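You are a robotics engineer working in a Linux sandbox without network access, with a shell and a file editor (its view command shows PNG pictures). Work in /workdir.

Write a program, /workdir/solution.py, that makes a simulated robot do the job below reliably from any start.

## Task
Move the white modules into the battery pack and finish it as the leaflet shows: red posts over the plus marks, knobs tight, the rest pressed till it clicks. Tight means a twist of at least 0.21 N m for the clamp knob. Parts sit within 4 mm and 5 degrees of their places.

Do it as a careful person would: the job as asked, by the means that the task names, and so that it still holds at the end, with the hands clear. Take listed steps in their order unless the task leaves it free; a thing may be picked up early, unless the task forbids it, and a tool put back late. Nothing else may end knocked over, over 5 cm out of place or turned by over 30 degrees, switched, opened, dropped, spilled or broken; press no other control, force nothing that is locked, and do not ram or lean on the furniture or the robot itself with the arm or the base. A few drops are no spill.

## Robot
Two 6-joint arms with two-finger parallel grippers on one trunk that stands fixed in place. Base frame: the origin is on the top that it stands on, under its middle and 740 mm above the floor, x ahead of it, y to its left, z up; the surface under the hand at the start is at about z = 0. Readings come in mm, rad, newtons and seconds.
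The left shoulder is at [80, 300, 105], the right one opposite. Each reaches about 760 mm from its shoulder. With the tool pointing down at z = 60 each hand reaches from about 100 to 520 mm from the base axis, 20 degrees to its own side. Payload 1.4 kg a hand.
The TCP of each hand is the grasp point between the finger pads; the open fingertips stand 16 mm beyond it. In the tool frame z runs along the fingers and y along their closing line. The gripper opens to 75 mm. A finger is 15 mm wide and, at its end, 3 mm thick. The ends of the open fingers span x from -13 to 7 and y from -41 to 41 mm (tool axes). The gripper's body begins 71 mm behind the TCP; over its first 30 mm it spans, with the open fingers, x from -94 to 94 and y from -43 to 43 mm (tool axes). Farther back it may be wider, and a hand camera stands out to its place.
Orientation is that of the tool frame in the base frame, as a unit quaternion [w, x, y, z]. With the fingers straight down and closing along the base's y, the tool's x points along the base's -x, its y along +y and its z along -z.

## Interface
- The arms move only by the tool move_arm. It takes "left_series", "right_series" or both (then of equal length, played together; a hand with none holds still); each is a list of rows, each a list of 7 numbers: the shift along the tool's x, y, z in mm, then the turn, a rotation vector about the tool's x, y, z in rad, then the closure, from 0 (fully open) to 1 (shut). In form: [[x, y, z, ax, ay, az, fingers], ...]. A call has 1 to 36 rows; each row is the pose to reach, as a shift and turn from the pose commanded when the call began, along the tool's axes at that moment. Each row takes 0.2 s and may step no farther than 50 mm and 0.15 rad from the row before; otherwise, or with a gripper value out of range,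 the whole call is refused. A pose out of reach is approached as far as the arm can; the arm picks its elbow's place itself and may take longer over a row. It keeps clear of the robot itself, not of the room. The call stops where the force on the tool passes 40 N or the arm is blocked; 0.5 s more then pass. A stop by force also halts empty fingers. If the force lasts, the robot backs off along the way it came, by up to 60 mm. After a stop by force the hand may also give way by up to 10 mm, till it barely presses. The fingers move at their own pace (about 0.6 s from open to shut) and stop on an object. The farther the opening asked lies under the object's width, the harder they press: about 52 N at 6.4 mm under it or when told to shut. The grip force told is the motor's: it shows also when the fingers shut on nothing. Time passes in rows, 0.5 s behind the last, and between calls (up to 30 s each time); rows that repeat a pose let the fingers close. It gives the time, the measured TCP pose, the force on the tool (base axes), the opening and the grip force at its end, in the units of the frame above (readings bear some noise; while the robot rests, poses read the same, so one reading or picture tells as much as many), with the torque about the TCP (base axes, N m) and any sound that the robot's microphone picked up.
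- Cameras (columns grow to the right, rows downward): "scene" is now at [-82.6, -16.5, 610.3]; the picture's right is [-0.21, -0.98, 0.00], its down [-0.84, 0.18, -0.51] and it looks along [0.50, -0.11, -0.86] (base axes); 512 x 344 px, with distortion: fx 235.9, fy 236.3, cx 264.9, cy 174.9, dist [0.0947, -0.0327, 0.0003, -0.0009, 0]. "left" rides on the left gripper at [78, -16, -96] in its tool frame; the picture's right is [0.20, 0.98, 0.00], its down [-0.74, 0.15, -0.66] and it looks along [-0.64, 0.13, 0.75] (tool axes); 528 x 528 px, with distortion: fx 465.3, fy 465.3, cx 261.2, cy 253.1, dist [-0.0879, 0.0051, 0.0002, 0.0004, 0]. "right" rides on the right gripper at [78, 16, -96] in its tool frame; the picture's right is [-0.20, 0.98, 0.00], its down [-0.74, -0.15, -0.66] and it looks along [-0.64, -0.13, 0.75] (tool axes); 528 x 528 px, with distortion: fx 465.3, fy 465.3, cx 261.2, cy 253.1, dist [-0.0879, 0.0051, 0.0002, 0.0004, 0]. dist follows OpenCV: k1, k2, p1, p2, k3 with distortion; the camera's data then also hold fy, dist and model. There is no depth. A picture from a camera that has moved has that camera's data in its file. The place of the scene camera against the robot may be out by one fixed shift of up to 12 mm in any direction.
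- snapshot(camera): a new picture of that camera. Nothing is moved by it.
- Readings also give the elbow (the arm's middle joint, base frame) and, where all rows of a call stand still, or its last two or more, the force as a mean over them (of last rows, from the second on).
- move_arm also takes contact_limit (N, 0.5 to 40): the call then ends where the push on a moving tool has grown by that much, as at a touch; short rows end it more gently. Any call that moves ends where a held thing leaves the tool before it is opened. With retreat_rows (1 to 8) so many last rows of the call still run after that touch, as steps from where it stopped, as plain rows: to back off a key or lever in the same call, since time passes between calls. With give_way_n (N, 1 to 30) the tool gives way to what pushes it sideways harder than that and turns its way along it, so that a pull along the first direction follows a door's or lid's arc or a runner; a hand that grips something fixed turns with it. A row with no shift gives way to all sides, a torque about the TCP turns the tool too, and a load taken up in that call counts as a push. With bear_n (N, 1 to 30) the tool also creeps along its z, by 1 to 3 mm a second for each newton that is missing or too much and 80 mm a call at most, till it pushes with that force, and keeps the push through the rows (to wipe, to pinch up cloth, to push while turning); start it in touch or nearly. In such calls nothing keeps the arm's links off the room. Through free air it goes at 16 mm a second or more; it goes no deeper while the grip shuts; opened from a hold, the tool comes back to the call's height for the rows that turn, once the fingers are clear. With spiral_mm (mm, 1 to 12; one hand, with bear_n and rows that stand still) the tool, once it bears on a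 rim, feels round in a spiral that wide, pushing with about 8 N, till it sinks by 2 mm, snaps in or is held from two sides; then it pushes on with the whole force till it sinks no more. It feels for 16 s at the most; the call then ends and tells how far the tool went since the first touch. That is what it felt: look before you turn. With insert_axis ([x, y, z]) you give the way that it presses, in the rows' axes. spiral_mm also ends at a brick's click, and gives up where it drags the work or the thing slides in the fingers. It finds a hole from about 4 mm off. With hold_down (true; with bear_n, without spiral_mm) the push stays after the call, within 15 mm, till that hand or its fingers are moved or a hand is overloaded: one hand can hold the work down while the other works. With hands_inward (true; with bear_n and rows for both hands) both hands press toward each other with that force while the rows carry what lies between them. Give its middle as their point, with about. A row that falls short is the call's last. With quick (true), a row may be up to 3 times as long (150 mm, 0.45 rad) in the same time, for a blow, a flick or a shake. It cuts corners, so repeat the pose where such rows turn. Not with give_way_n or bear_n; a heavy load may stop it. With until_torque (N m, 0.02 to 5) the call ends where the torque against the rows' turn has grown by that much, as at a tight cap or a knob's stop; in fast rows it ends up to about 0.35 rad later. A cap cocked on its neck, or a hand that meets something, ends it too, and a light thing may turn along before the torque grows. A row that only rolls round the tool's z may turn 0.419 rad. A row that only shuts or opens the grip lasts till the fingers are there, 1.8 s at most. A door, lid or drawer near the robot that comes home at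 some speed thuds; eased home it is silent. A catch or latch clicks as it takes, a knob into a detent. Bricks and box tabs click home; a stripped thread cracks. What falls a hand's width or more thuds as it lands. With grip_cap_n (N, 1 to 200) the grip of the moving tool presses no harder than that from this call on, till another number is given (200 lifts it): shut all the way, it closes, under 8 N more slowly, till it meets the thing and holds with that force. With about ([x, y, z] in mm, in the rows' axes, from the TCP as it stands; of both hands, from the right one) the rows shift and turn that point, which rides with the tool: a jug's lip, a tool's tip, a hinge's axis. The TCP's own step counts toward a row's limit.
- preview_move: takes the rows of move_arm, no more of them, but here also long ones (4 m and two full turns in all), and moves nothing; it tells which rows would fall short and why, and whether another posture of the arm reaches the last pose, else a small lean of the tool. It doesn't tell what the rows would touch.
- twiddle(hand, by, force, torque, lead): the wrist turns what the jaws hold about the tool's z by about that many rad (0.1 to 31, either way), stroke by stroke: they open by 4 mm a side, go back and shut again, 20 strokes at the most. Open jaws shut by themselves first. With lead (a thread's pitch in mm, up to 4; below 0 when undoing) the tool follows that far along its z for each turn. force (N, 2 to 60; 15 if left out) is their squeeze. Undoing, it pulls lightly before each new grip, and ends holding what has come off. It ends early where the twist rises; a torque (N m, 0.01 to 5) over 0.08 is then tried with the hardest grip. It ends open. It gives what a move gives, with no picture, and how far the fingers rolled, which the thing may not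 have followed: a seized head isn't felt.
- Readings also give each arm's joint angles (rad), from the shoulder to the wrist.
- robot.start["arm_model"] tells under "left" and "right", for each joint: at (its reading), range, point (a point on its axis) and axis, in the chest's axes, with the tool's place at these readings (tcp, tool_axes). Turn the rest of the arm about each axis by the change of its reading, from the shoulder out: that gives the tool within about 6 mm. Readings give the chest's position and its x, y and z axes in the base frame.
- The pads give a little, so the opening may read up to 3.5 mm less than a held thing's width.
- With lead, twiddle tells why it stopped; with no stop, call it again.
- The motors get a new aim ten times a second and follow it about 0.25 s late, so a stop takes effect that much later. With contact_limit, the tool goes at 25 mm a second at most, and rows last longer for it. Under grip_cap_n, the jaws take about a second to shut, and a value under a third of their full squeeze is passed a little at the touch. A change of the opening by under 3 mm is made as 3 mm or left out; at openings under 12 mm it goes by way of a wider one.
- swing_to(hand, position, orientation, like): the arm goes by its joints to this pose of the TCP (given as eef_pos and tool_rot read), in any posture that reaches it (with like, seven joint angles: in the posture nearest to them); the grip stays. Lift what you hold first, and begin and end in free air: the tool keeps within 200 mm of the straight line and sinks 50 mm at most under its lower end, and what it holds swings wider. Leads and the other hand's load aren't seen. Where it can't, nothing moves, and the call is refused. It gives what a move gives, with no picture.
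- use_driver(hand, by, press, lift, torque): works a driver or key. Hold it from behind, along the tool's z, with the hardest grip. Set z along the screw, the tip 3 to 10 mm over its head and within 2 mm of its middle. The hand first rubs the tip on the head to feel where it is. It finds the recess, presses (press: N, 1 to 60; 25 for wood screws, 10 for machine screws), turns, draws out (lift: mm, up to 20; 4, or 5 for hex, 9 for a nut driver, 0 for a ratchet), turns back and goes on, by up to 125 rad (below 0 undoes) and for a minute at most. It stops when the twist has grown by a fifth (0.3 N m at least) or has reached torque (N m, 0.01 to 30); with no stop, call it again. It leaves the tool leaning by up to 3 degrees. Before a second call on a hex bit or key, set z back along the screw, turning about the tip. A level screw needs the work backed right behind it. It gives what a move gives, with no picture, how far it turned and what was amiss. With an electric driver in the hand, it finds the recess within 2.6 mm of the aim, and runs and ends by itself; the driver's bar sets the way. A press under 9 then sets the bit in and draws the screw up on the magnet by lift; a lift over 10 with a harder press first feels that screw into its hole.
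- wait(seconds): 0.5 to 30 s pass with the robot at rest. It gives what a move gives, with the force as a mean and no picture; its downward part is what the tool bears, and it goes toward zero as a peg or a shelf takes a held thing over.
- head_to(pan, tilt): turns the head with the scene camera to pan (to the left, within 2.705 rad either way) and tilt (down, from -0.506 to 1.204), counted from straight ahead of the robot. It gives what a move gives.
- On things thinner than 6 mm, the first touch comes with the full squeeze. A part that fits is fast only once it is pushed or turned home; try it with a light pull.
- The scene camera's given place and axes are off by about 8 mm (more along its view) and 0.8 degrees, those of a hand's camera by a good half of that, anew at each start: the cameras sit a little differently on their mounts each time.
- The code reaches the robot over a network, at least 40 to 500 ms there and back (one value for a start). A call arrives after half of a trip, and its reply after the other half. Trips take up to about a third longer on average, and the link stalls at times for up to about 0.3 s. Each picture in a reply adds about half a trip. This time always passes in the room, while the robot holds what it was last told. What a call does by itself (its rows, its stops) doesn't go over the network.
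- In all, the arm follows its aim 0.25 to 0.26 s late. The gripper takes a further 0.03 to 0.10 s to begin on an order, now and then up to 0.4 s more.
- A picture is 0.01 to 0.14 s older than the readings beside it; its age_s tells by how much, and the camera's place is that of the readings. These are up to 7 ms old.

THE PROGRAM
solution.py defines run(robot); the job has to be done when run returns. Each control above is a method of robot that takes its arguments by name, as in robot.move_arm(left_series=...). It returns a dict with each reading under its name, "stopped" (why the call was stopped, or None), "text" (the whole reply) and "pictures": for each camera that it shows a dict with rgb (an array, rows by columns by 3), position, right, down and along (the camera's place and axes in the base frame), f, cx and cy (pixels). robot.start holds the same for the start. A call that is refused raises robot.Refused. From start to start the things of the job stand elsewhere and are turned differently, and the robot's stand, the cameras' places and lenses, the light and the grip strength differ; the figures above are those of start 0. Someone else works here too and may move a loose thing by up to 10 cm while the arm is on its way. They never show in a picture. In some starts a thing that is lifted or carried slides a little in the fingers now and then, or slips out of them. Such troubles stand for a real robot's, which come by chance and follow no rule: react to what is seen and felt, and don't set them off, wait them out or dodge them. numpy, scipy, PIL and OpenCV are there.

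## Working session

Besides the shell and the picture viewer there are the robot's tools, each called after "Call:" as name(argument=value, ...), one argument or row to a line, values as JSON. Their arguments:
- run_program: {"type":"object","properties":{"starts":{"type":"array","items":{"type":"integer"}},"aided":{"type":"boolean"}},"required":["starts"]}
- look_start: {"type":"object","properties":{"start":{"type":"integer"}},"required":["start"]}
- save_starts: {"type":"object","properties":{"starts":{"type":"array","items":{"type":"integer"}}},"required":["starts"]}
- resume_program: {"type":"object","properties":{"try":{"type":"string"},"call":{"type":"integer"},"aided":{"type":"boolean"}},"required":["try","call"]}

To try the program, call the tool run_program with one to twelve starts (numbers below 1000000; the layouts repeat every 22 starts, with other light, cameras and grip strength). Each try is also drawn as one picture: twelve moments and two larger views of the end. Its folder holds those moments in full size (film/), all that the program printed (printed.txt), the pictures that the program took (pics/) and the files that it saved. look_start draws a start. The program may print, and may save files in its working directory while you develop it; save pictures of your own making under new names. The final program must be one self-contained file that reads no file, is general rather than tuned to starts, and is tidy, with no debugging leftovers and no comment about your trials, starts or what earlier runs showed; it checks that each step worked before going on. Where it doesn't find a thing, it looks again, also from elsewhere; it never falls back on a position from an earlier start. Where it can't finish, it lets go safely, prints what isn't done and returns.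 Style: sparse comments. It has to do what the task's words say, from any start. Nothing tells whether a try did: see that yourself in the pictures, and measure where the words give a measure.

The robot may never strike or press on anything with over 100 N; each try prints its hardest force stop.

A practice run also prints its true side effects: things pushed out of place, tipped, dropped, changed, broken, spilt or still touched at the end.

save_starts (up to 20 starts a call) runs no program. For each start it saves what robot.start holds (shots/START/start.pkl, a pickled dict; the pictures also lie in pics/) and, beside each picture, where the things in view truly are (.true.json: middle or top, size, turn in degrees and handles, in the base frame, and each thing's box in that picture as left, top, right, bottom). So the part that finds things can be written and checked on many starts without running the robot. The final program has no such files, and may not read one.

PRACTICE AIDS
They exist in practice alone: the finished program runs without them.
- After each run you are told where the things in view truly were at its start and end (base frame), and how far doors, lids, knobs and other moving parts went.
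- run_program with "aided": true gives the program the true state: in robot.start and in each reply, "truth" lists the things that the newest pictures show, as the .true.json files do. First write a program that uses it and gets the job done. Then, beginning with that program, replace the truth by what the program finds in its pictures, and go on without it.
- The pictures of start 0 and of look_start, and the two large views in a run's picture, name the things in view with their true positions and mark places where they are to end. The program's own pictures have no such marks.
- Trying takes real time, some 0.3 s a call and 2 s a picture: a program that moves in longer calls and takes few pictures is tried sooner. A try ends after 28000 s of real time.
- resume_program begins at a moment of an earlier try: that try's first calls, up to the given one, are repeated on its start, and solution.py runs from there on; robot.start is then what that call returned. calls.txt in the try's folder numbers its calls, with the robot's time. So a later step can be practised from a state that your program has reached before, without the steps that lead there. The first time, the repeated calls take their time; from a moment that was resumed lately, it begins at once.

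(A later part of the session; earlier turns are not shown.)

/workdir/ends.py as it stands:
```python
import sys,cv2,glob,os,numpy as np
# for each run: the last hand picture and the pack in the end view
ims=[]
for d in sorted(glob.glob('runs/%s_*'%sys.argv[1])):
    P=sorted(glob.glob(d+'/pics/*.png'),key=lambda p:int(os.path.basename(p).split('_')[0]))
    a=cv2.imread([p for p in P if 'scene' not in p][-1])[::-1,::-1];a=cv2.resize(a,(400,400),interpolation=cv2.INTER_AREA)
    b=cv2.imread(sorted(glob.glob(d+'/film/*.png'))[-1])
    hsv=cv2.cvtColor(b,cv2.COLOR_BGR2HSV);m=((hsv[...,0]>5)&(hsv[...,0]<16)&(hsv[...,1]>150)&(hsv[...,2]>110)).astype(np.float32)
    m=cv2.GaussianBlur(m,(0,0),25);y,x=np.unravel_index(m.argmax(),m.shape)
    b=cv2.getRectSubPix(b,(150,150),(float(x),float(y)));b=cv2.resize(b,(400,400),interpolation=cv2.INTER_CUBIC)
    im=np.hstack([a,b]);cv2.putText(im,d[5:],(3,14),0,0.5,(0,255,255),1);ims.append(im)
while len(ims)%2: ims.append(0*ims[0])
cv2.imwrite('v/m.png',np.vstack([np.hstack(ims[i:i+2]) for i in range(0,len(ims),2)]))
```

```bash
cd /workdir; export OMP_NUM_THREADS=1 OPENBLAS_NUM_THREADS=1; python ends.py 058; for d in runs/058_*; do echo $d snaps $(grep -c "'heard': 'snap'" $d/dbg.txt) twists $(grep -B1 "^[0-9]* stroke" $d/dbg.txt | grep -oE "twist 0.[4-9][0-9] [0-9.]+" | tr '\n' ';') $(grep -E "proud" $d/dbg.txt | tail -1); done; grep -h "heard" runs/058*/dbg.txt | grep -v "'snap'}" | sort | uniq -c
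```

```text
runs/058_start157 snaps 7 twists twist 0.42 0.40;twist 0.47 0.46;
runs/058_start158 snaps 7 twists twist 0.41 0.40;twist 0.46 0.46;
runs/058_start159 snaps 7 twists twist 0.41 0.39;twist 0.62 0.63;
runs/058_start160 snaps 7 twists twist 0.45 0.45;twist 0.66 0.65;
runs/058_start161 snaps 7 twists twist 0.45 0.43;twist 0.50 0.50;
runs/058_start162 snaps 8 twists twist 0.42 0.40;twist 0.48 0.48;
runs/058_start163 snaps 7 twists twist 0.41 0.40;twist 0.52 0.51;
runs/058_start164 snaps 7 twists twist 0.41 0.34;twist 0.45 0.46;
runs/058_start165 snaps 8 twists twist 0.41 0.35;twist 0.50 0.52;
runs/058_start166 snaps 7 twists twist 0.42 0.40;twist 0.49 0.48;
runs/058_start167 snaps 7 twists twist 0.41 0.34;twist 0.40 0.29;
runs/058_start168 snaps 7 twists twist 0.40 0.39;twist 0.47 0.50;
      1 159 KEYS {'heard': 'thud'}
      1 791 KEYS {'heard': 'pop'}
      1 852 KEYS {'heard': 'pop'}
      1 884 KEYS {'heard': 'thud'}
```

View /workdir/v/m.png

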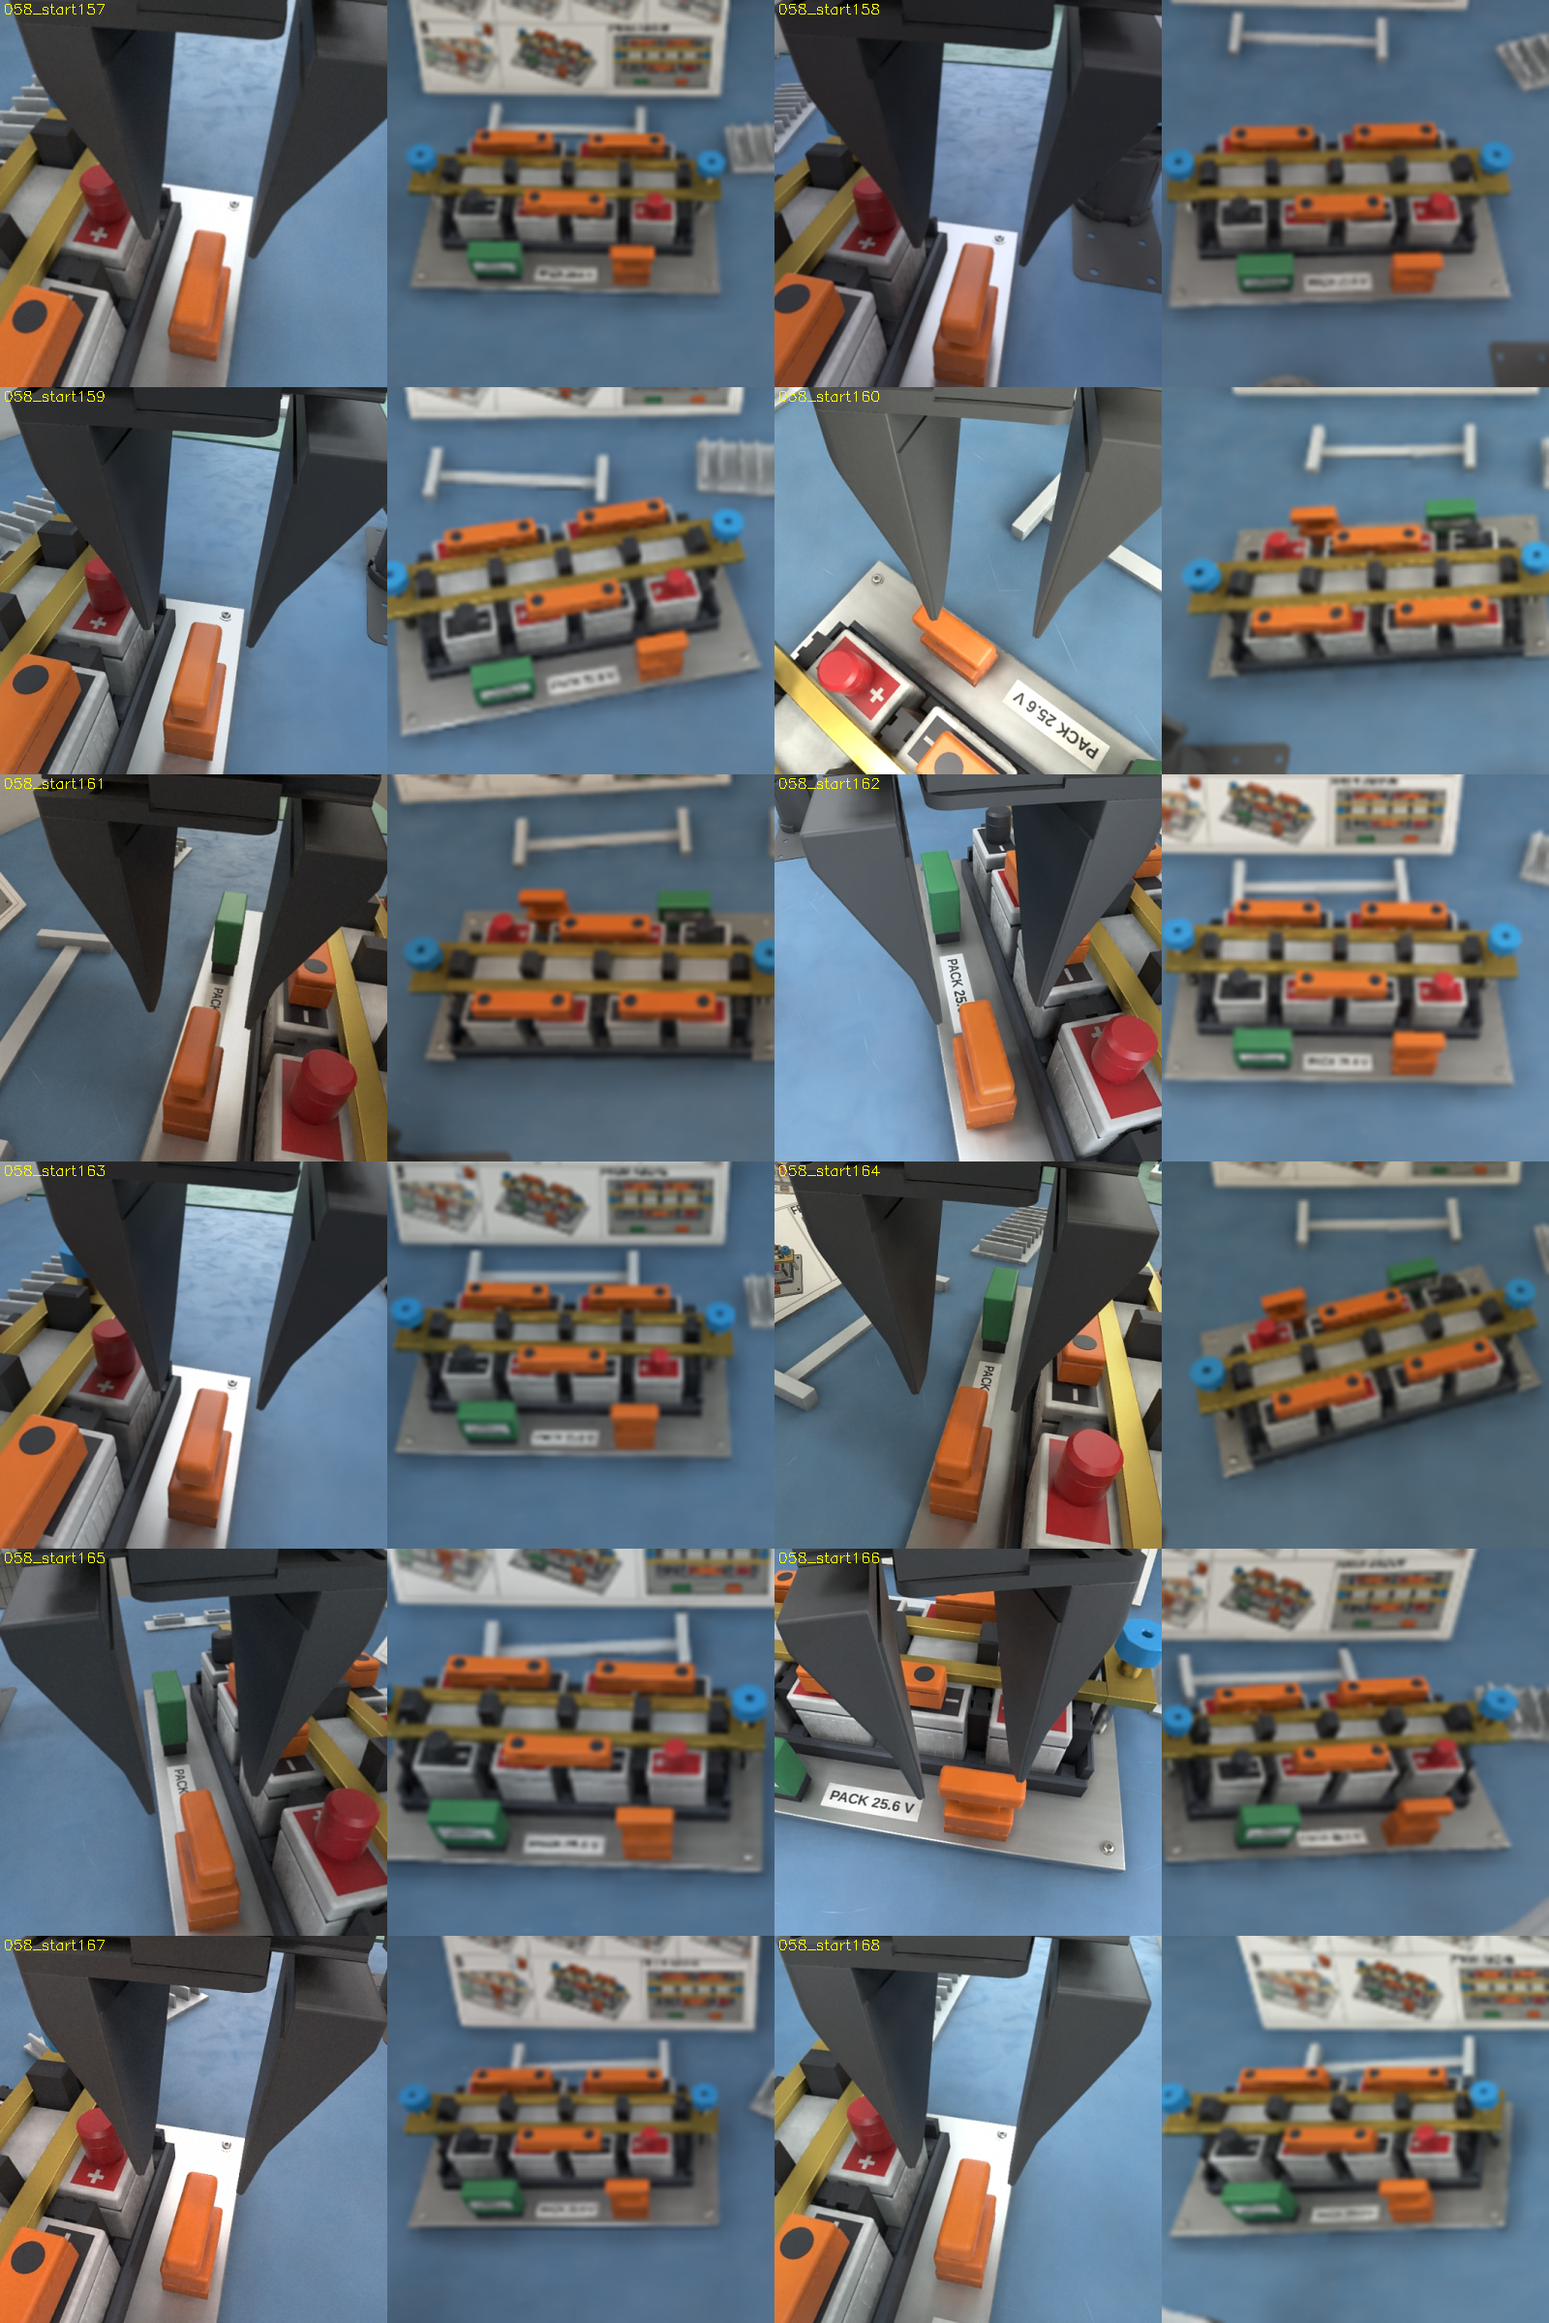

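```bash
cd /workdir; export OMP_NUM_THREADS=1 OPENBLAS_NUM_THREADS=1; for s in 162 165; do echo == $s; grep -B16 -A10 -E "TROUBLE the service" runs/058_start$s/dbg.txt | cut -c1-170; done; echo == 164;  grep -B5 -A5 -E "TROUBLE (no|the fingers)" runs/058_start164/dbg.txt | cut -c1-210;  echo == 160;  grep -B7 -A7 -E "TROUBLE" runs/058_start160/dbg.txt | cut -c1-210; grep -B6 -A12 -E "thud" runs/058_start*/dbg.txt | cut -c11-190
```

```text
== 162
760 press 8 [ 191.4 -115.7   51.5] []
761 press 12 [ 191.8 -115.1   51.9] []
762 press 16 [ 192.6 -114.8   52.7] []
763 KEYS {'left hand out of reach, approached as far as the arm can': "row 1 (row 1: the arm would meet the robot's body; short by 16.0 mm and 0.052 rad)"}
764 press 20 [ 191.5 -116.1   51.2] []
769 over [-0.4 1.7 12.7 | 0.1 0.2 0.2] down [-0.7 6.4 4.8 | 1.2 -0.1 0.4] []
770 press 8 [ 197.5 -114.9   47.2] []
771 press 12 [ 198.2 -114.2   46.7] []
772 KEYS {'heard': 'snap'}
772 press 16 [ 198.2 -114.    43.9] ['snap']
776 sees True 0.61 [-0.0 -0.3 -0.5 | 0.0 5.5 0.1]
776 sits [0.3 -0.0 -0.5 | -5.5 -0.1 0.1]
776 NOT SEEN SEATED
780 sits [-1.1 0.6 -0.9 | -5.2 -0.0 -0.1]
780 NOT SEEN SEATED
782 sits [0.6 -0.3 -0.4 | -6.6 -0.3 -0.2]
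782 TROUBLE the service plug does not sit in its place
783 ---
783 costs [0.2]
783 pick service plug right lean 6 gap 27 [ 205.5 -116.8   11.1] 
790 at grasp [-0.0 -0.4 -0.1 | -0.3 -0.1 0.1] gap 14.8 16.8
791 KEYS {'heard': 'pop'}
792 ---
792 put service plug [ 75. -94.  12.] lean 1 [ 205.8 -116.2   11.6]
798 helper 0.60 [0.3 -0.1 0.2 | 0.0 -0.1 0.2]
800 over [-0.1 0.2 12.9 | -0.0 -0.1 0.1] down [-0.8 -0.3 4.2 | 0.2 0.1 -0.1] []
801 press 8 [ 205.7 -114.8   71.7] []
== 165
812 stand [365.1 582.1   0.3] [[48, 42, 41, 29, 28, 21, 24], [31, 21, 28, 16, 22, -4, 18]] 1.37 
815 at grasp [0.3 -1.1 -0.4 | 0.3 0.2 -0.0] gap 15.2 16.8
817 ---
817 put service plug [ 75. -94.  12.] lean 1 [263.   72.3  11.8]
825 helper 0.56 [-3.0 0.5 4.2 | 0.4 0.1 0.0]
827 over [0.4 0.2 12.9 | 0.2 0.1 -0.2] down [0.4 -0.2 5.9 | -0.4 -0.4 -0.0] []
828 press 8 [262.1  70.8  72.4] []
829 press 12 [261.9  71.   71.3] []
830 KEYS {'heard': 'snap'}
830 press 16 [261.9  71.2  66.9] ['snap']
836 sees True 0.61 [-0.0 -0.0 -4.3 | 6.8 0.3 0.1]
836 sits [0.2 -0.1 -4.5 | -0.9 7.1 0.2]
836 NOT SEEN SEATED
838 sits [-1.7 2.0 -4.2 | -0.1 1.4 0.4]
838 NOT SEEN SEATED
840 sits [1.1 -0.5 -5.3 | -0.2 2.6 -0.4]
840 TROUBLE the service plug does not sit in its place
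841 ---
841 costs [0.3]
843 pick service plug right lean 12 gap 31 [262.   71.1   6.5] 
851 at grasp [0.4 -0.6 -0.8 | 0.0 -0.2 0.2] gap 15.2 16.8
852 KEYS {'heard': 'pop'}
853 ---
853 put service plug [ 75. -94.  12.] lean 13 [262.7  72.1  11.8]
859 load 0.58 [0.9 0.4 -3.9 | 0.6 -1.1 1.3]
860 helper 0.50 [0.3 0.0 0.4 | 0.1 -0.0 -0.0]
862 over [0.4 -0.5 12.7 | -0.0 -0.2 -0.4] down [0.8 0.3 4.1 | -0.1 -0.1 -0.0] []
== 164
565 ---
565 costs [1.8]
565 pick busbar link right lean 10 gap 40 [  42.5 -161.2   -0.1] 
573 KEYS {'right hand out of reach, approached as far as the arm can': "row 2 (row 2: the arm would meet the robot's body; short by 3.0 mm and 0.017 rad)"}
575 KEYS {'right hand out of reach, approached as far as the arm can': "row 2 (row 2: the arm would meet the robot's body; short by 5.0 mm and 0.017 rad)"}
576 TROUBLE the fingers do not get round the busbar link
577 ---
577 costs [4.1]
577 pick busbar link right lean 10 gap 40 [  42.4 -160.    -0.1] 
586 TROUBLE the fingers do not get round the busbar link
587 ---
587 costs [5.7]
587 pick busbar link right lean 40 gap 40 [  42.7 -160.1   -0.1] 
596 at grasp [0.4 0.3 0.8 | -0.2 0.4 -0.1] gap 19.2 19.8
598 ---
598 put busbar link None lean 29 [ 329.  -311.8   10. ]
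598 TROUBLE no free way for the right arm
599 ---
599 put busbar link None lean 29 [ 181.1 -221.8   10. ]
607 helper 0.67 [-0.1 0.4 0.2 | 0.1 -0.1 -0.0]
608 over [0.5 0.2 5.5 | 0.2 0.4 -0.0] down [1.5 -0.1 -0.3 | 0.1 -0.4 0.3] []
613 TROUBLE no way was found for the busbar link
614 ---
616 search ['busbar link'] [ 180. -220.    0.]
616 costs [0.5]
616 pick busbar link right lean 10 gap 40 [ 179.1 -217.8    0. ] 
618 holes facing 0.80 light 0.52 tint -0.03 0.89 votes 0.80
== 160
355 ---
355 put clamp knob [-160.     0.    82.3] lean 0 [228.2 -34.6  82.6]
363 over [0.2 0.4 5.0 | 0.1 -0.1 0.1] down [1.3 0.3 -0.5 | -0.1 -0.2 -0.2] []
366 thread -231.2906559224156 rise 0.9658980433229658
370 ---
370 costs [3.2]
371 pick clamp knob left lean 0 gap 49 [ 274.4 -164.5    0. ] 
374 TROUBLE the left arm is held up
375 ---
375 costs [4.0]
377 pick clamp knob right lean 0 gap 49 [ 274.4 -164.5    0. ] 
384 at grasp [-0.2 0.9 0.7 | -0.1 0.0 -0.2] gap 28.4 28.7
386 ---
386 put clamp knob None lean 0 [100. -60.   0.]
391 over [1.5 0.8 6.3 | 0.2 -0.4 -0.2] down [0.7 0.4 0.1 | -0.0 -0.1 0.3] []
tart163/dbg.txt-151 stand [363.2 534.4   0.2] [[64, 58, 56, 16, -4, -4, -4], [51, 45, 43, -4, -4, -4, -4]] 0.47 
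tart163/dbg.txt-153 stand [362.4 534.4   0.2] [[67, 60, 60, -4, -4, -4, -4], [44, 38, 37, 15, -4, -4, -4]] 0.69 
tart163/dbg.txt-156 at grasp [0.0 -0.3 -0.8 | 0.0 -0.1 0.0] gap 49.7 50
tart163/dbg.txt-158 ---
tart163/dbg.txt-158 put module None lean 0 [140. 100.   0.]
tart163/dbg.txt-159 STOPPED stopped in row 16 (left hand): the held thing left the tool
tart163/dbg.txt:159 KEYS {'heard': 'thud'}
tart163/dbg.txt-160 TROUBLE stopped in row 16 (left hand): the held thing left the tool
tart163/dbg.txt-161 ---
tart163/dbg.txt-163 stand [362.7 534.3   0.3] [[65, 58, 59, 43, 47, 39, 47], [46, 41, 39, 29, 32, 28, 30]] 0.88 
tart163/dbg.txt-163 search ['module'] [280. 360.   0.]
tart163/dbg.txt-163 costs [0.9]
tart163/dbg.txt-163 pick module left lean 10 gap 70 [263.3 384.3   0. ] 
tart163/dbg.txt-165 stand [362.6 534.3   0.3] [[66, 60, 60, 18, 31, -4, -4], [68, 61, 62, 17, 31, -4, -4]] 0.86 
tart163/dbg.txt-167 stand [362.7 534.3   0.3] [[59, 52, 52, -4, -4, -4, -4], [59, 52, 53, -4, -4, -4, -4]] 0.86 
tart163/dbg.txt-170 at grasp [-0.1 0.4 -0.5 | -0.2 -0.1 0.2] gap 50.0 50
tart163/dbg.txt-172 ---
tart163/dbg.txt-172 put module [99.  0. 10.] lean 10 [365.1 -20.9  10. ]
tart163/dbg.txt-182 over [0.0 0.2 20.1 | 0.0 -0.1 0.0] down [-0.5 0.3 0.9 | -0.2 0.2 0.0] []

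tart163/dbg.txt-872 costs [8.1]
tart163/dbg.txt-872 pick service plug left lean 38 gap 68 [281.4 336.   17.2] 
tart163/dbg.txt-881 at grasp [-0.3 0.2 -1.2 | 0.1 -0.2 -0.1] gap 46.9 47.5
tart163/dbg.txt-883 ---
tart163/dbg.txt-883 put service plug None lean 63 [407.5 535.1   7.1]
tart163/dbg.txt-884 STOPPED stopped in row 26 (left hand): the held thing left the tool
tart163/dbg.txt:884 KEYS {'heard': 'thud'}
tart163/dbg.txt-885 TROUBLE stopped in row 26 (left hand): the held thing left the tool
tart163/dbg.txt-886 ---
tart163/dbg.txt-888 perched service plug 0.32 [362.  506.5  15.5] [0.1 1.  0.3] [service plug]
tart163/dbg.txt-888 stand [362.9 535.3   0.4] [[60, 53, 53, 36, 40, 32, 34], [56, 49, 49, 36, 37, 31, 33]] 1.88 
tart163/dbg.txt-888 search ['service plug'] [390. 480.   0.]
tart163/dbg.txt-888 costs [7.5]
tart163/dbg.txt-888 pick service plug left lean 12 gap 62 [363.2 481.8   4.6] 
tart163/dbg.txt-890 stand [363.2 535.3   0.4] [[53, 47, 47, 35, 41, 30, 39], [48, 42, 41, 29, 36, 26, 37]] 1.93 
tart163/dbg.txt-892 stand [363.2 535.2   0.4] [[55, 57, 51, 37, 50, 33, 51], [61, 56, 45, 35, 48, 33, 49]] 1.90 MOVED
tart163/dbg.txt-896 at grasp [0.6 -0.3 0.1 | -0.0 0.1 0.1] gap 47.2 47.5
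tart163/dbg.txt-898 ---
tart163/dbg.txt-898 put service plug None lean 55 [405.7 535.2   7.1]
```

```bash
cd /workdir && ls && cat mk.sh && cat mkfinal.py && cat src/z_final.py && wc -l src/*.py
```

```text
__pycache__
allq.npy
bound.pkl
bound2.pkl
bound3.pkl
cfg.json
colours.pkl
crop.py
dev.py
devw.py
e1.py
e2.py
ed.py
ends.py
exp1.py
exp2.py
exp3.py
exp4.py
exp5.py
exp6.py
final.py
fitgeo.py
fits
fitshow.py
kin.pkl
kin0.py
mk.sh
mkfinal.py
mkfits.py
mont.py
mounts.pkl
o1.txt
o2.txt
parts0.py
pics
plot.py
pv.py
rp.py
runs
s0.txt
s0_old.txt
s1.txt
s1_old.txt
session.pkl
shots
show.py
sim.py
sol_old.py
solution.py
src
src_v29
src_v33
src_v36
src_v37
src_v38
src_v39
src_v45
src_v48
src_v52
src_v56
src_v57
stack.py
start0
t1.py
t10.py
t100.py
t101.py
t102.py
t103.py
t104.py
t105.py
t106.py
t107.py
t108.py
t109.py
t11.py
t110.py
t111.py
t112.py
t113.py
t114.py
t115.py
t116.py
t117.py
t12.py
t13.py
t14.py
t15.py
t16.py
t17.py
t18.py
t2.py
t20.py
t21.py
t22.py
t23.py
t24.py
t25.py
t26.py
t27.py
t28.py
t29.py
t3.py
t30.py
t31.py
t32.py
t33.py
t34.py
t35.py
t36.py
t37.py
t38.py
t39.py
t4.py
t40.py
t41.py
t42.py
t43.py
t44.py
t45.py
t46.py
t47.py
t48.py
t49.py
t5.py
t50.py
t51.py
t52.py
t53.py
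t54.py
t6.py
t60.py
t61.py
t62.py
t63.py
t64.py
t65.py
t66.py
t67.py
t68.py
t69.py
t7.py
t70.py
t71.py
t72.py
t73.py
t74.py
t75.py
t76.py
t77.py
t78.py
t79.py
t8.py
t80.py
t81.py
t82.py
t83.py
t84.py
t85.py
t86.py
t87.py
t88.py
t89.py
t9.py
t90.py
t91.py
t92.py
t93.py
t94.py
t95.py
t96.py
t97.py
t98.py
t99.py
v
x_explore_old.py
#!/bin/sh
cat /workdir/src/[a-w]_*.py /workdir/src/x_log.py /workdir/src/x_run.py > /workdir/solution.py && python -m py_compile /workdir/solution.py
import glob,re,py_compile
text=''.join(open(f).read() for f in sorted(glob.glob('/workdir/src/[a-w]_*.py'))+['/workdir/src/z_final.py'])
lines=[l for l in text.split('\n') if not l.rstrip().endswith('#dbg')]
out='\n'.join(lines)
open('/workdir/final.py','w').write(out)
py_compile.compile('/workdir/final.py',doraise=True)
print(len(lines),'lines; leftovers:',[l for l in lines if re.search(r'dbg|CFG|LAGS|SPENT|last_merit|open\(|pickle',l)])


def run(robot):
    job = Job(robot)
    try:
        job.work()
    except Exception as error:
        print("Stopped:", error)
    job.finish()
   221 src/a_base.py
   185 src/b_shapes.py
   250 src/c_models.py
   216 src/d_view.py
   290 src/e_world.py
   460 src/f_find.py
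   210 src/g_arm.py
   356 src/h_plan.py
   132 src/i_cell.py
   263 src/j_job.py
   345 src/k_work.py
    90 src/x_log.py
    20 src/x_run.py
     9 src/z_final.py
  3047 total
```

```bash
cd /workdir && cat src/k_work.py
```

```text
# The job: the leaflet's steps, in their order.

NOTCH, KNOB_GAP, KNOB_TOOL = 7.2 * DEG, 48.0, 112.0
THREAD_TOP, PITCH, TIGHT = 82.3, 1.0, 0.4
CLICKING = (LINK, RED_CAP, BLACK_CAP, MONITOR, PLUG)


class Seat:
    """A part's place in the chassis; where its mouth is open to one side, the part passes it that wide along x."""

    def __init__(self, kind, x, y, z, mouth, yaw=0.0, wide=0.0):
        self.kind, self.local, self.mouth, self.wide = kind, flat(x, y, yaw, z), mouth, wide
        self.thing, self.meant, self.fast, self.turns, self.presses = None, None, False, 0.0, 0


def leaflet_steps():
    return [[Seat(MODULE, (k - 1.5) * BAY, 0, FLOOR, 18, k * math.pi) for k in range(4)],
            [Seat(SPACER, k * BAY, 0, FLOOR, 57, wide=2.5 * int(k / 2)) for k in range(-2, 3)],
            [Seat(FRAME, 0, 0, 68, 16)],
            [Seat(KNOB, s * STUD, 0, THREAD_TOP, 2) for s in BOTH],
            [Seat(LINK, k * BAY, POST if k else -POST, 70.5, 11.5) for k in range(-1, 2)],
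            [Seat(RED_CAP, 1.5 * BAY, -POST, 70.3, 11.7)],
            [Seat(BLACK_CAP, -1.5 * BAY, -POST, 70.3, 11.7)],
            [Seat(MONITOR, -75, -94, 12, 9.2)],
            [Seat(PLUG, 75, -94, 12, 9.2)]]


class Job(Handler):
    def __init__(self, robot):
        super().__init__(robot)
        self.steps, self.promise = leaflet_steps(), None

    def seat_pose(self, seat):
        T = self.chassis.T @ seat.local
        if seat.kind in (LINK, RED_CAP, BLACK_CAP):
            posts = np.array([apply(inv(T) @ module.T, (0, s * POST, 59.5)) for module in self.world.all(MODULE) for s in BOTH])
            posts = posts[np.linalg.norm(posts, axis=1) < 45]
            slope = (posts[-1, 1] - posts[0, 1]) / (posts[-1, 0] - posts[0, 0]) if len(posts) > 1 else 0.0
            T = T @ flat(*posts.mean(0)[:2], slope)
        return T

    def route(self, thing, seats):
        kind = thing.kind
        goals = [Stop(functools.partial(self.seat_pose, seat), turn, seat.mouth, self.chassis, seat)
                 for seat in seats for turn in turns_of(kind)]
        sockets = [Stop(lambda s=stand: s.T @ pose((44 if kind is PLUG else -44, 0, 6.7)), turn, 9.3, stand)
                   for stand in self.world.all(STAND) for turn in (0, math.pi) if kind in (MONITOR, PLUG)]
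        return self.planner.route(thing, goals, sockets)

    def adopt(self, thing, route):
        """Takes a route as the plan; where it costs more than the last plan promised, that one is not to be made again."""
        planned_for, cost, tools = self.promise or (None, 0.0, [])
        if planned_for is thing and route.cost > cost + 2:
            dbg('LETDOWN %.1f %.1f' % (cost, route.cost)) #dbg
            self.planner.failures += tools
        self.promise = (thing, route.cost, route.tools)
        return route

    def clicked(self, arm, most, least=8):
        """Presses harder step by step; gives whether a click was heard."""
        with contextlib.suppress(Trouble):
            for force in range(least, most + 1, 4):
                if arm.heard("snap", "click"):
                    break
                arm.follow([arm.joints_for(shifted(arm.tool, (0, 0, -2)))], push=force)
                dbg('press', force, arm.tool[:3, 3], arm.sounds) #dbg
        return arm.heard("snap", "click")

    def is_on_rim(self, arm):
        """Whether the plug fails to yield; it sticks so early that only pressing tells, and pressed hard on the rim it tips."""
        self.clicked(arm, 8)
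        height = arm.tool[2, 3]
        return not self.clicked(arm, 20, 12) and height - arm.tool[2, 3] < 3

    def pushed_in(self, thing, stop):
        """Presses a part that has found its way in."""
        seat, arm, inside = stop.seat, self.arms[thing.hand], min(stop.mouth - 3, 8)
        if self.height_over(thing, stop) > (stop.mouth - 0.5 if seat.kind is PLUG else inside):
            return False
        seat.presses += 1
        if seat.kind is PLUG and seat.presses < 6 and self.is_on_rim(arm):
            inside = -np.inf
        elif seat.kind in CLICKING:
            seat.fast = self.clicked(arm, 28, max(8, int(arm.push) + 4))
        else:
            self.clicked(arm, 8)
            inside = {FRAME: 3.5, SPACER: 5.0}.get(seat.kind, inside)
            seat.fast = self.height_over(thing, stop) < inside
            dbg('depth %.1f' % self.height_over(thing, stop)) #dbg
        if not seat.fast:
            arm.follow([arm.posture.q], push=3)
        return seat.fast or seat.kind in CLICKING and self.height_over(thing, stop) < inside

    def fit_in(self, thing, stop):
        seat, hand = stop.seat, thing.hand
        self.enter(thing, stop, functools.partial(self.start_thread if seat.kind is KNOB else self.pushed_in, thing, stop))
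        seat.thing, seat.meant = thing, inv(self.chassis.T) @ stop.pose()
        self.let_go(thing, stop)
        self.check(seat, hand)

    def sits(self, seat):
        """Whether a part is in its place or, if it has yet to click, at least stuck in it."""
        off, slack = difference(inv(self.chassis.T) @ seat.thing.T, seat.meant), seat.kind in CLICKING and not seat.fast
        if np.linalg.norm(off[:3]) > 1.8 or np.linalg.norm(off[3:5]) > 2 * DEG: dbg('sits', mmdeg(off)) #dbg
        return np.linalg.norm(off[:3]) < 3.5 + 5 * slack and np.linalg.norm(off[3:5]) < (4 + 18 * slack) * DEG

    def check(self, seat, hand):
        """Looks whether a part sits in its place; a small one that shows in no picture is judged by how it went in."""
        thing, seen = seat.thing, False
        for aside in (0, 0.6, -0.6):
            if aside:
                dbg('NOT SEEN SEATED') #dbg
                self.world.loosen(thing.at, spread(1.5, 2))
                hand = self.bring_camera(thing.T[:3, 3], 240, aside)
            if hand and self.sees(hand, thing, self.eyes.take(hand)):
                seen = True
                if self.sits(seat):
                    return
        if seen or not seat.fast or seat.kind in LARGE:
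            if not seen:
                self.eyes.lose(thing)
            self.unseat(seat)

    @staticmethod
    def unseat(seat):
        seat.thing.loose = True
        seat.thing, seat.fast, seat.turns = None, False, 0.0
        raise Trouble(f"the {seat.kind.name} does not sit in its place")

    def press_home(self, seat):
        """Presses a part from above with the shut fingers till it clicks."""
        thing, heard, proud = seat.thing, False, []
        obstacles = self.planner.obstacles(without=thing)
        for x in {LINK: (0, -22, 22), MONITOR: (0, -18, 18)}.get(seat.kind, (0, 0)):
            top = (x, 0, thing.shape.high[2])
            tools = [pose(apply(thing.T, top), down(yaw, lean)) @ pose((0, 0, -16))
                     for lean in (0, 0.2, -0.2, 0.45, -0.45, 0.7, -0.7) for yaw in np.arange(12) * math.pi / 6]
            options = [(min(self.planner.margin(hand, shifted(T, (0, 0, 20))), 0.3) + T[2, 2] ** 2 - 0.1 * (hand in self.parked), hand, T)
                       for hand in HANDS for T in tools if self.planner.margin(hand, T) > 0.08 and self.planner.room(hand, T, 0, obstacles) > 3]
            if heard or not options:
                continue
            _, hand, T = max(options, key=lambda option: option[0])
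            arm = self.take_up(hand)
            arm.closure, arm.push_at = 1.0, np.array([-5 * np.sign(round(T[2, 0], 1)), 0, 16])
            self.travel(hand, shifted(T, (0, 0, 25)))
            self.sees(hand, thing, self.eyes.take(hand))
            T = shifted(T, apply(thing.T, top) - apply(T, arm.push_at))
            arm.settle(shifted(T, (0, 0, 8)), arm.push_at[None], 1.2)
            arm.sounds.clear()
            arm.move(T, 6, push=3)
            heard = self.clicked(arm, 32)
            arm.follow([arm.posture.q], push=3)
            proud.append(apply(arm.tool, arm.push_at)[2] - apply(self.chassis.T @ seat.meant, top)[2])
            dbg('proud', proud) #dbg
            arm.relax()
            arm.move(shifted(arm.tool, (0, 0, 25)), 10, touching=True)
        if not heard and max(proud, default=9) > 2:
            self.unseat(seat)
        seat.fast = True
        self.world.define(thing, self.chassis.T @ seat.meant, SEATED, self.world.place(self.chassis))
        self.check(seat, next(hand for hand in HANDS if hand not in self.parked))

    def free_turns(self, hand, tool_at, way):
        """The angles to which the tool can go round a knob, as far as the arm's limits and the room allow."""
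        obstacles = [(shape, at) for shape, at in self.planner.obstacles(hand) if shape in (LEAFLET.shape, TRUNK, *BERTHS)]
        turns = way * NOTCH * np.arange(41)
        for count, turn in enumerate(turns[1:], 1):
            if self.planner.margin(hand, tool_at(turn)) < 0.06 or self.planner.room(hand, tool_at(turn), KNOB_GAP, obstacles) < 8:
                break
        return turns[:count]

    def knob_hold(self, seat):
        """The hand for a knob, and its tool's pose by roll and rise: upright, or leaning as little as the reach demands."""
        def hold(hand, lean, roll, rise=0.0):
            pads = apply(self.chassis.T, (*seat.local[:2, 3], KNOB_TOOL - 8 + rise))
            bearing = math.atan2(*(pads - arm_foot(hand))[1::-1])
            return pose(pads, rz(bearing) @ ry(-lean) @ down(roll)) @ pose((0, 0, -8))

        for lean in np.arange(0, 0.26, 0.01):
            ease = {hand: min(self.planner.margin(hand, hold(hand, lean, 0.0)), 0.25) for hand in HANDS}
            if max(ease.values()) > 0.068:
                hand = max(HANDS, key=lambda hand: (ease[hand] > 0.068, ease[hand] - 0.006 * (hand in self.parked)))
                dbg('knob hold', hand, lean, ease) #dbg
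                return hand, functools.partial(hold, hand, lean)
        raise Missing("the knob is out of reach")

    def start_thread(self, thing, stop):
        """Turns a knob onto its stud and tries it with a light pull."""
        def tool_at(turn):
            return stop.pose() @ flat(0, 0, turn) @ inv(thing.T)

        arm, T = self.take_up(thing.hand), tool_at(0.0)
        arm.follow([arm.joints_for(tool_at(turn)) for turn in self.free_turns(arm.hand, tool_at, -1)], push=3, until_torque=0.35)
        turn, low = wrap(heading(arm.tool) - heading(T) + 2.5) - 2.5, arm.tool
        arm.follow([arm.joints_for(shifted(low, (0, 0, 5)))], push=-3)
        caught = arm.tool[2, 3] - low[2, 3] < 3.5 and arm.holds(thing.width)
        dbg('thread', turn / DEG, 'rise', arm.tool[2, 3] - low[2, 3]) #dbg
        if caught:
            stop.turn, stop.seat.turns = stop.turn + turn, -turn / (2 * math.pi)
        else:
            arm.follow([arm.joints_for(shifted(low, (0, 0, 12)))], touching=True)
            arm.follow(rows_through(arm.hand, [arm.posture.q, arm.joints_for(shifted(T, (0, 0, low[2, 3] - T[2, 3] + 12)))]))
        return caught

    def wind(self, seat, until=99.0):
        """Screws a knob down, stroke by stroke, till it is tight or has made that many turns."""
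        knob, world, width = seat.thing, self.world, KNOB.grasps[0].width
        hand, hold = self.knob_hold(seat)
        arm = self.take_up(hand)
        start, end = (self.free_turns(hand, hold, way)[-1] for way in (1, -1))
        stroke = start - end
        if stroke < 4 * NOTCH:
            raise Missing("there is no room to turn the knob")

        def rows(turns):
            return [arm.joints_for(hold(start - turn)) for turn in turns]

        def turned():
            return wrap(heading(hold(start)) - heading(arm.tool) - 2.5) + 2.5

        arm.closure = 1 - KNOB_GAP / FULL_GAP
        self.travel(hand, hold(start - NOTCH, 25))
        self.eyes.look(hand)
        arm.move(hold(start), 10)
        for _ in range(40):
            arm.settle(hold(start), FINGERTIPS, 1.8, 3)
            arm.grip(0)
            if not arm.holds(width):
                raise Trouble("the knob was missed")
            end, twist = min(stroke, 2 * math.pi * (until - seat.turns)), 0.0
            if arm.follow(rows(np.arange(NOTCH, end + NOTCH / 2, NOTCH)), touching=True, until_torque=TIGHT - 0.02):
                for q in rows(np.arange(turned() + 0.06, stroke, 0.06)[:8]):
                    if twist < TIGHT and arm.holds(width):
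                        arm.follow([q], touching=True)
                        twist = (STIFFNESS[5] * (q - arm.posture.q)[5] + arm.torque[2]) / 2
                        dbg('twist %.2f %.2f' % (twist, arm.torque[2])) #dbg
            seat.turns += turned() / (2 * math.pi)
            seat.fast = twist >= TIGHT and arm.holds(width)
            dbg('stroke %.0f turns %.2f' % (turned() / DEG, seat.turns), mmdeg(difference(arm.tool, hold(start - turned()))), '%.2f' % arm.torque[2], arm.posture.gap) #dbg
            arm.grip(KNOB_GAP)
            if seat.fast or seat.turns > until - 0.05:
                break
            arm.follow(rows(np.append(np.arange(turned() - NOTCH, 0, -NOTCH), 0)))
        else:
            raise Trouble("the knob does not get tight")
        T = self.chassis.T @ flat(*seat.local[:2, 3], 0, max(THREAD_TOP - PITCH * seat.turns, 75.5))
        world.define(knob, pose(T[:3, 3], rz(heading(arm.tool) + math.pi / 2 - 18 * DEG)), spread((0.4, 0.4, 1), (0.3, 0.3, 10)), world.place(self.chassis))
        world.loosen(world.all(FRAME)[0].at, spread((0.5, 0.5, 0.5), (0.3, 0.3, 0)))
        arm.move(shifted(arm.tool, (0, 0, 30)), 10)
        fitted = self.eyes.look(hand)
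        dbg('wound', knob in fitted, mmdeg(difference(inv(self.chassis.T) @ knob.T, np.eye(4)))) #dbg

    def clamp(self, seats):
        """Runs one knob down close to the frame before the other is tightened, so that the frame stays level."""
        near = THREAD_TOP - 76.8
        seats = sorted((seat for seat in seats if not seat.fast), key=lambda seat: self.nearer_hand(seat.thing.T[:3, 3]) in self.parked)
        if len(seats) == 2 and max(seat.turns for seat in seats) * PITCH < near - 0.1:
            self.wind(seats[0], near / PITCH)
        else:
            self.wind(min(seats, key=lambda seat: seat.turns))

    def advance(self, seats):
        """Does the next thing that a step needs."""
        free, thing = [seat for seat in seats if not seat.thing], self.held
        unfinished = [seat for seat in seats if seat.thing and not seat.fast]
        if thing:
            route = self.route(thing, free)
            if route is None:
                self.set_down(thing)
                raise (Missing if self.held else Trouble)(f"no way was found for the {thing}")
            (self.fit_in if route.stop.seat else self.put)(thing, self.adopt(thing, route).stop)
        elif unfinished and seats[0].kind is not KNOB:
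            self.press_home(unfinished[0])
        elif not free:
            self.clamp(seats)
        else:
            self.fetch(free)

    def fetch(self, seats):
        kind = seats[0].kind
        self.search([kind] + [FULL_RACK] * (kind is SPACER), patient=not any(thing.loose for thing in self.world.all(kind)))
        loose = [thing for thing in self.world.all(kind) if thing.loose]
        routes = [(route, thing) for thing in loose for route in [self.route(thing, seats)] if route]
        if routes:
            route, thing = min(routes, key=lambda option: (not option[1].dropped, option[0].cost))
            dbg('costs', [round(r[0], 1) for r, t in routes]) #dbg
            return self.pick(thing, self.adopt(thing, route).hand, route.grasp)
        for thing in loose:
            drag = self.planner.drag(thing)
            if drag:
                return self.draw_nearer(thing, *drag)
        for thing in loose:
            self.world.shake([thing], 5)
            if thing not in self.look_at(thing.T[:3, 3], 260):
                self.eyes.lose(thing)
        raise Missing(f"no {kind.name} was found within reach")

    def set_down(self, thing):
        """Sets the held thing on the table as it ought to rest or, failing that, as it hangs, to be looked for anew."""
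        tilts = [lying(thing.shape, down(0, lean) @ thing.T[:3, :3]) for lean in fan(0.75, 0.25)]
        for ways in (None, [(T, 0.1 * apply(T, thing.shape.middle)[2]) for T in tilts]):
            route = self.planner.search(thing, self.planner.table_stops(thing, ways), [])
            if route:
                self.put(thing, route.stop)
                if ways:
                    self.eyes.lose(thing)
                return

    def persist(self, action, done, patience):
        """Repeats an action till all is done, recovering from mishaps while the patience lasts."""
        for _ in range(6 * patience):
            if done() or patience <= 0:
                break
            checkpoint(self) #dbg
            self.attempt = None
            try:
                action()
            except (Trouble, self.robot.Refused, ValueError, LookupError) as trouble:
                print("Mishap:", trouble)
                if not isinstance(trouble, Trouble): dbg(traceback.format_exc()) #dbg
                dbg('TROUBLE', trouble) #dbg
                if CFG.get('halt'): raise #dbg
                patience -= {Missing: 3, Slip: 0.5}.get(type(trouble), 1)
                if self.attempt and not isinstance(trouble, Slip):
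                    self.planner.failures.append(self.attempt)
                if self.held:
                    self.held.setbacks += 1
                self.promise = None
                self.recover()
        return done()

    def work(self):
        going = self.persist(self.survey, lambda: self.surveyed, 6)
        for seats in self.steps:
            going = going and self.persist(lambda: self.advance(seats), lambda: all(seat.fast for seat in seats), 10 + 2 * len(seats))

    def finish(self):
        for action in (self.recover, lambda: self.held and self.set_down(self.held), lambda: self.park("left"),
                       lambda: self.park("right"), lambda: self.robot.head_to(pan=0.0, tilt=1.0)):
            with contextlib.suppress(Trouble, self.robot.Refused):
                action()
        left = [seat.kind.name for seats in self.steps for seat in seats if not seat.fast]
        print("Not done: " + ", ".join(left) if left else "The pack is finished.")
```

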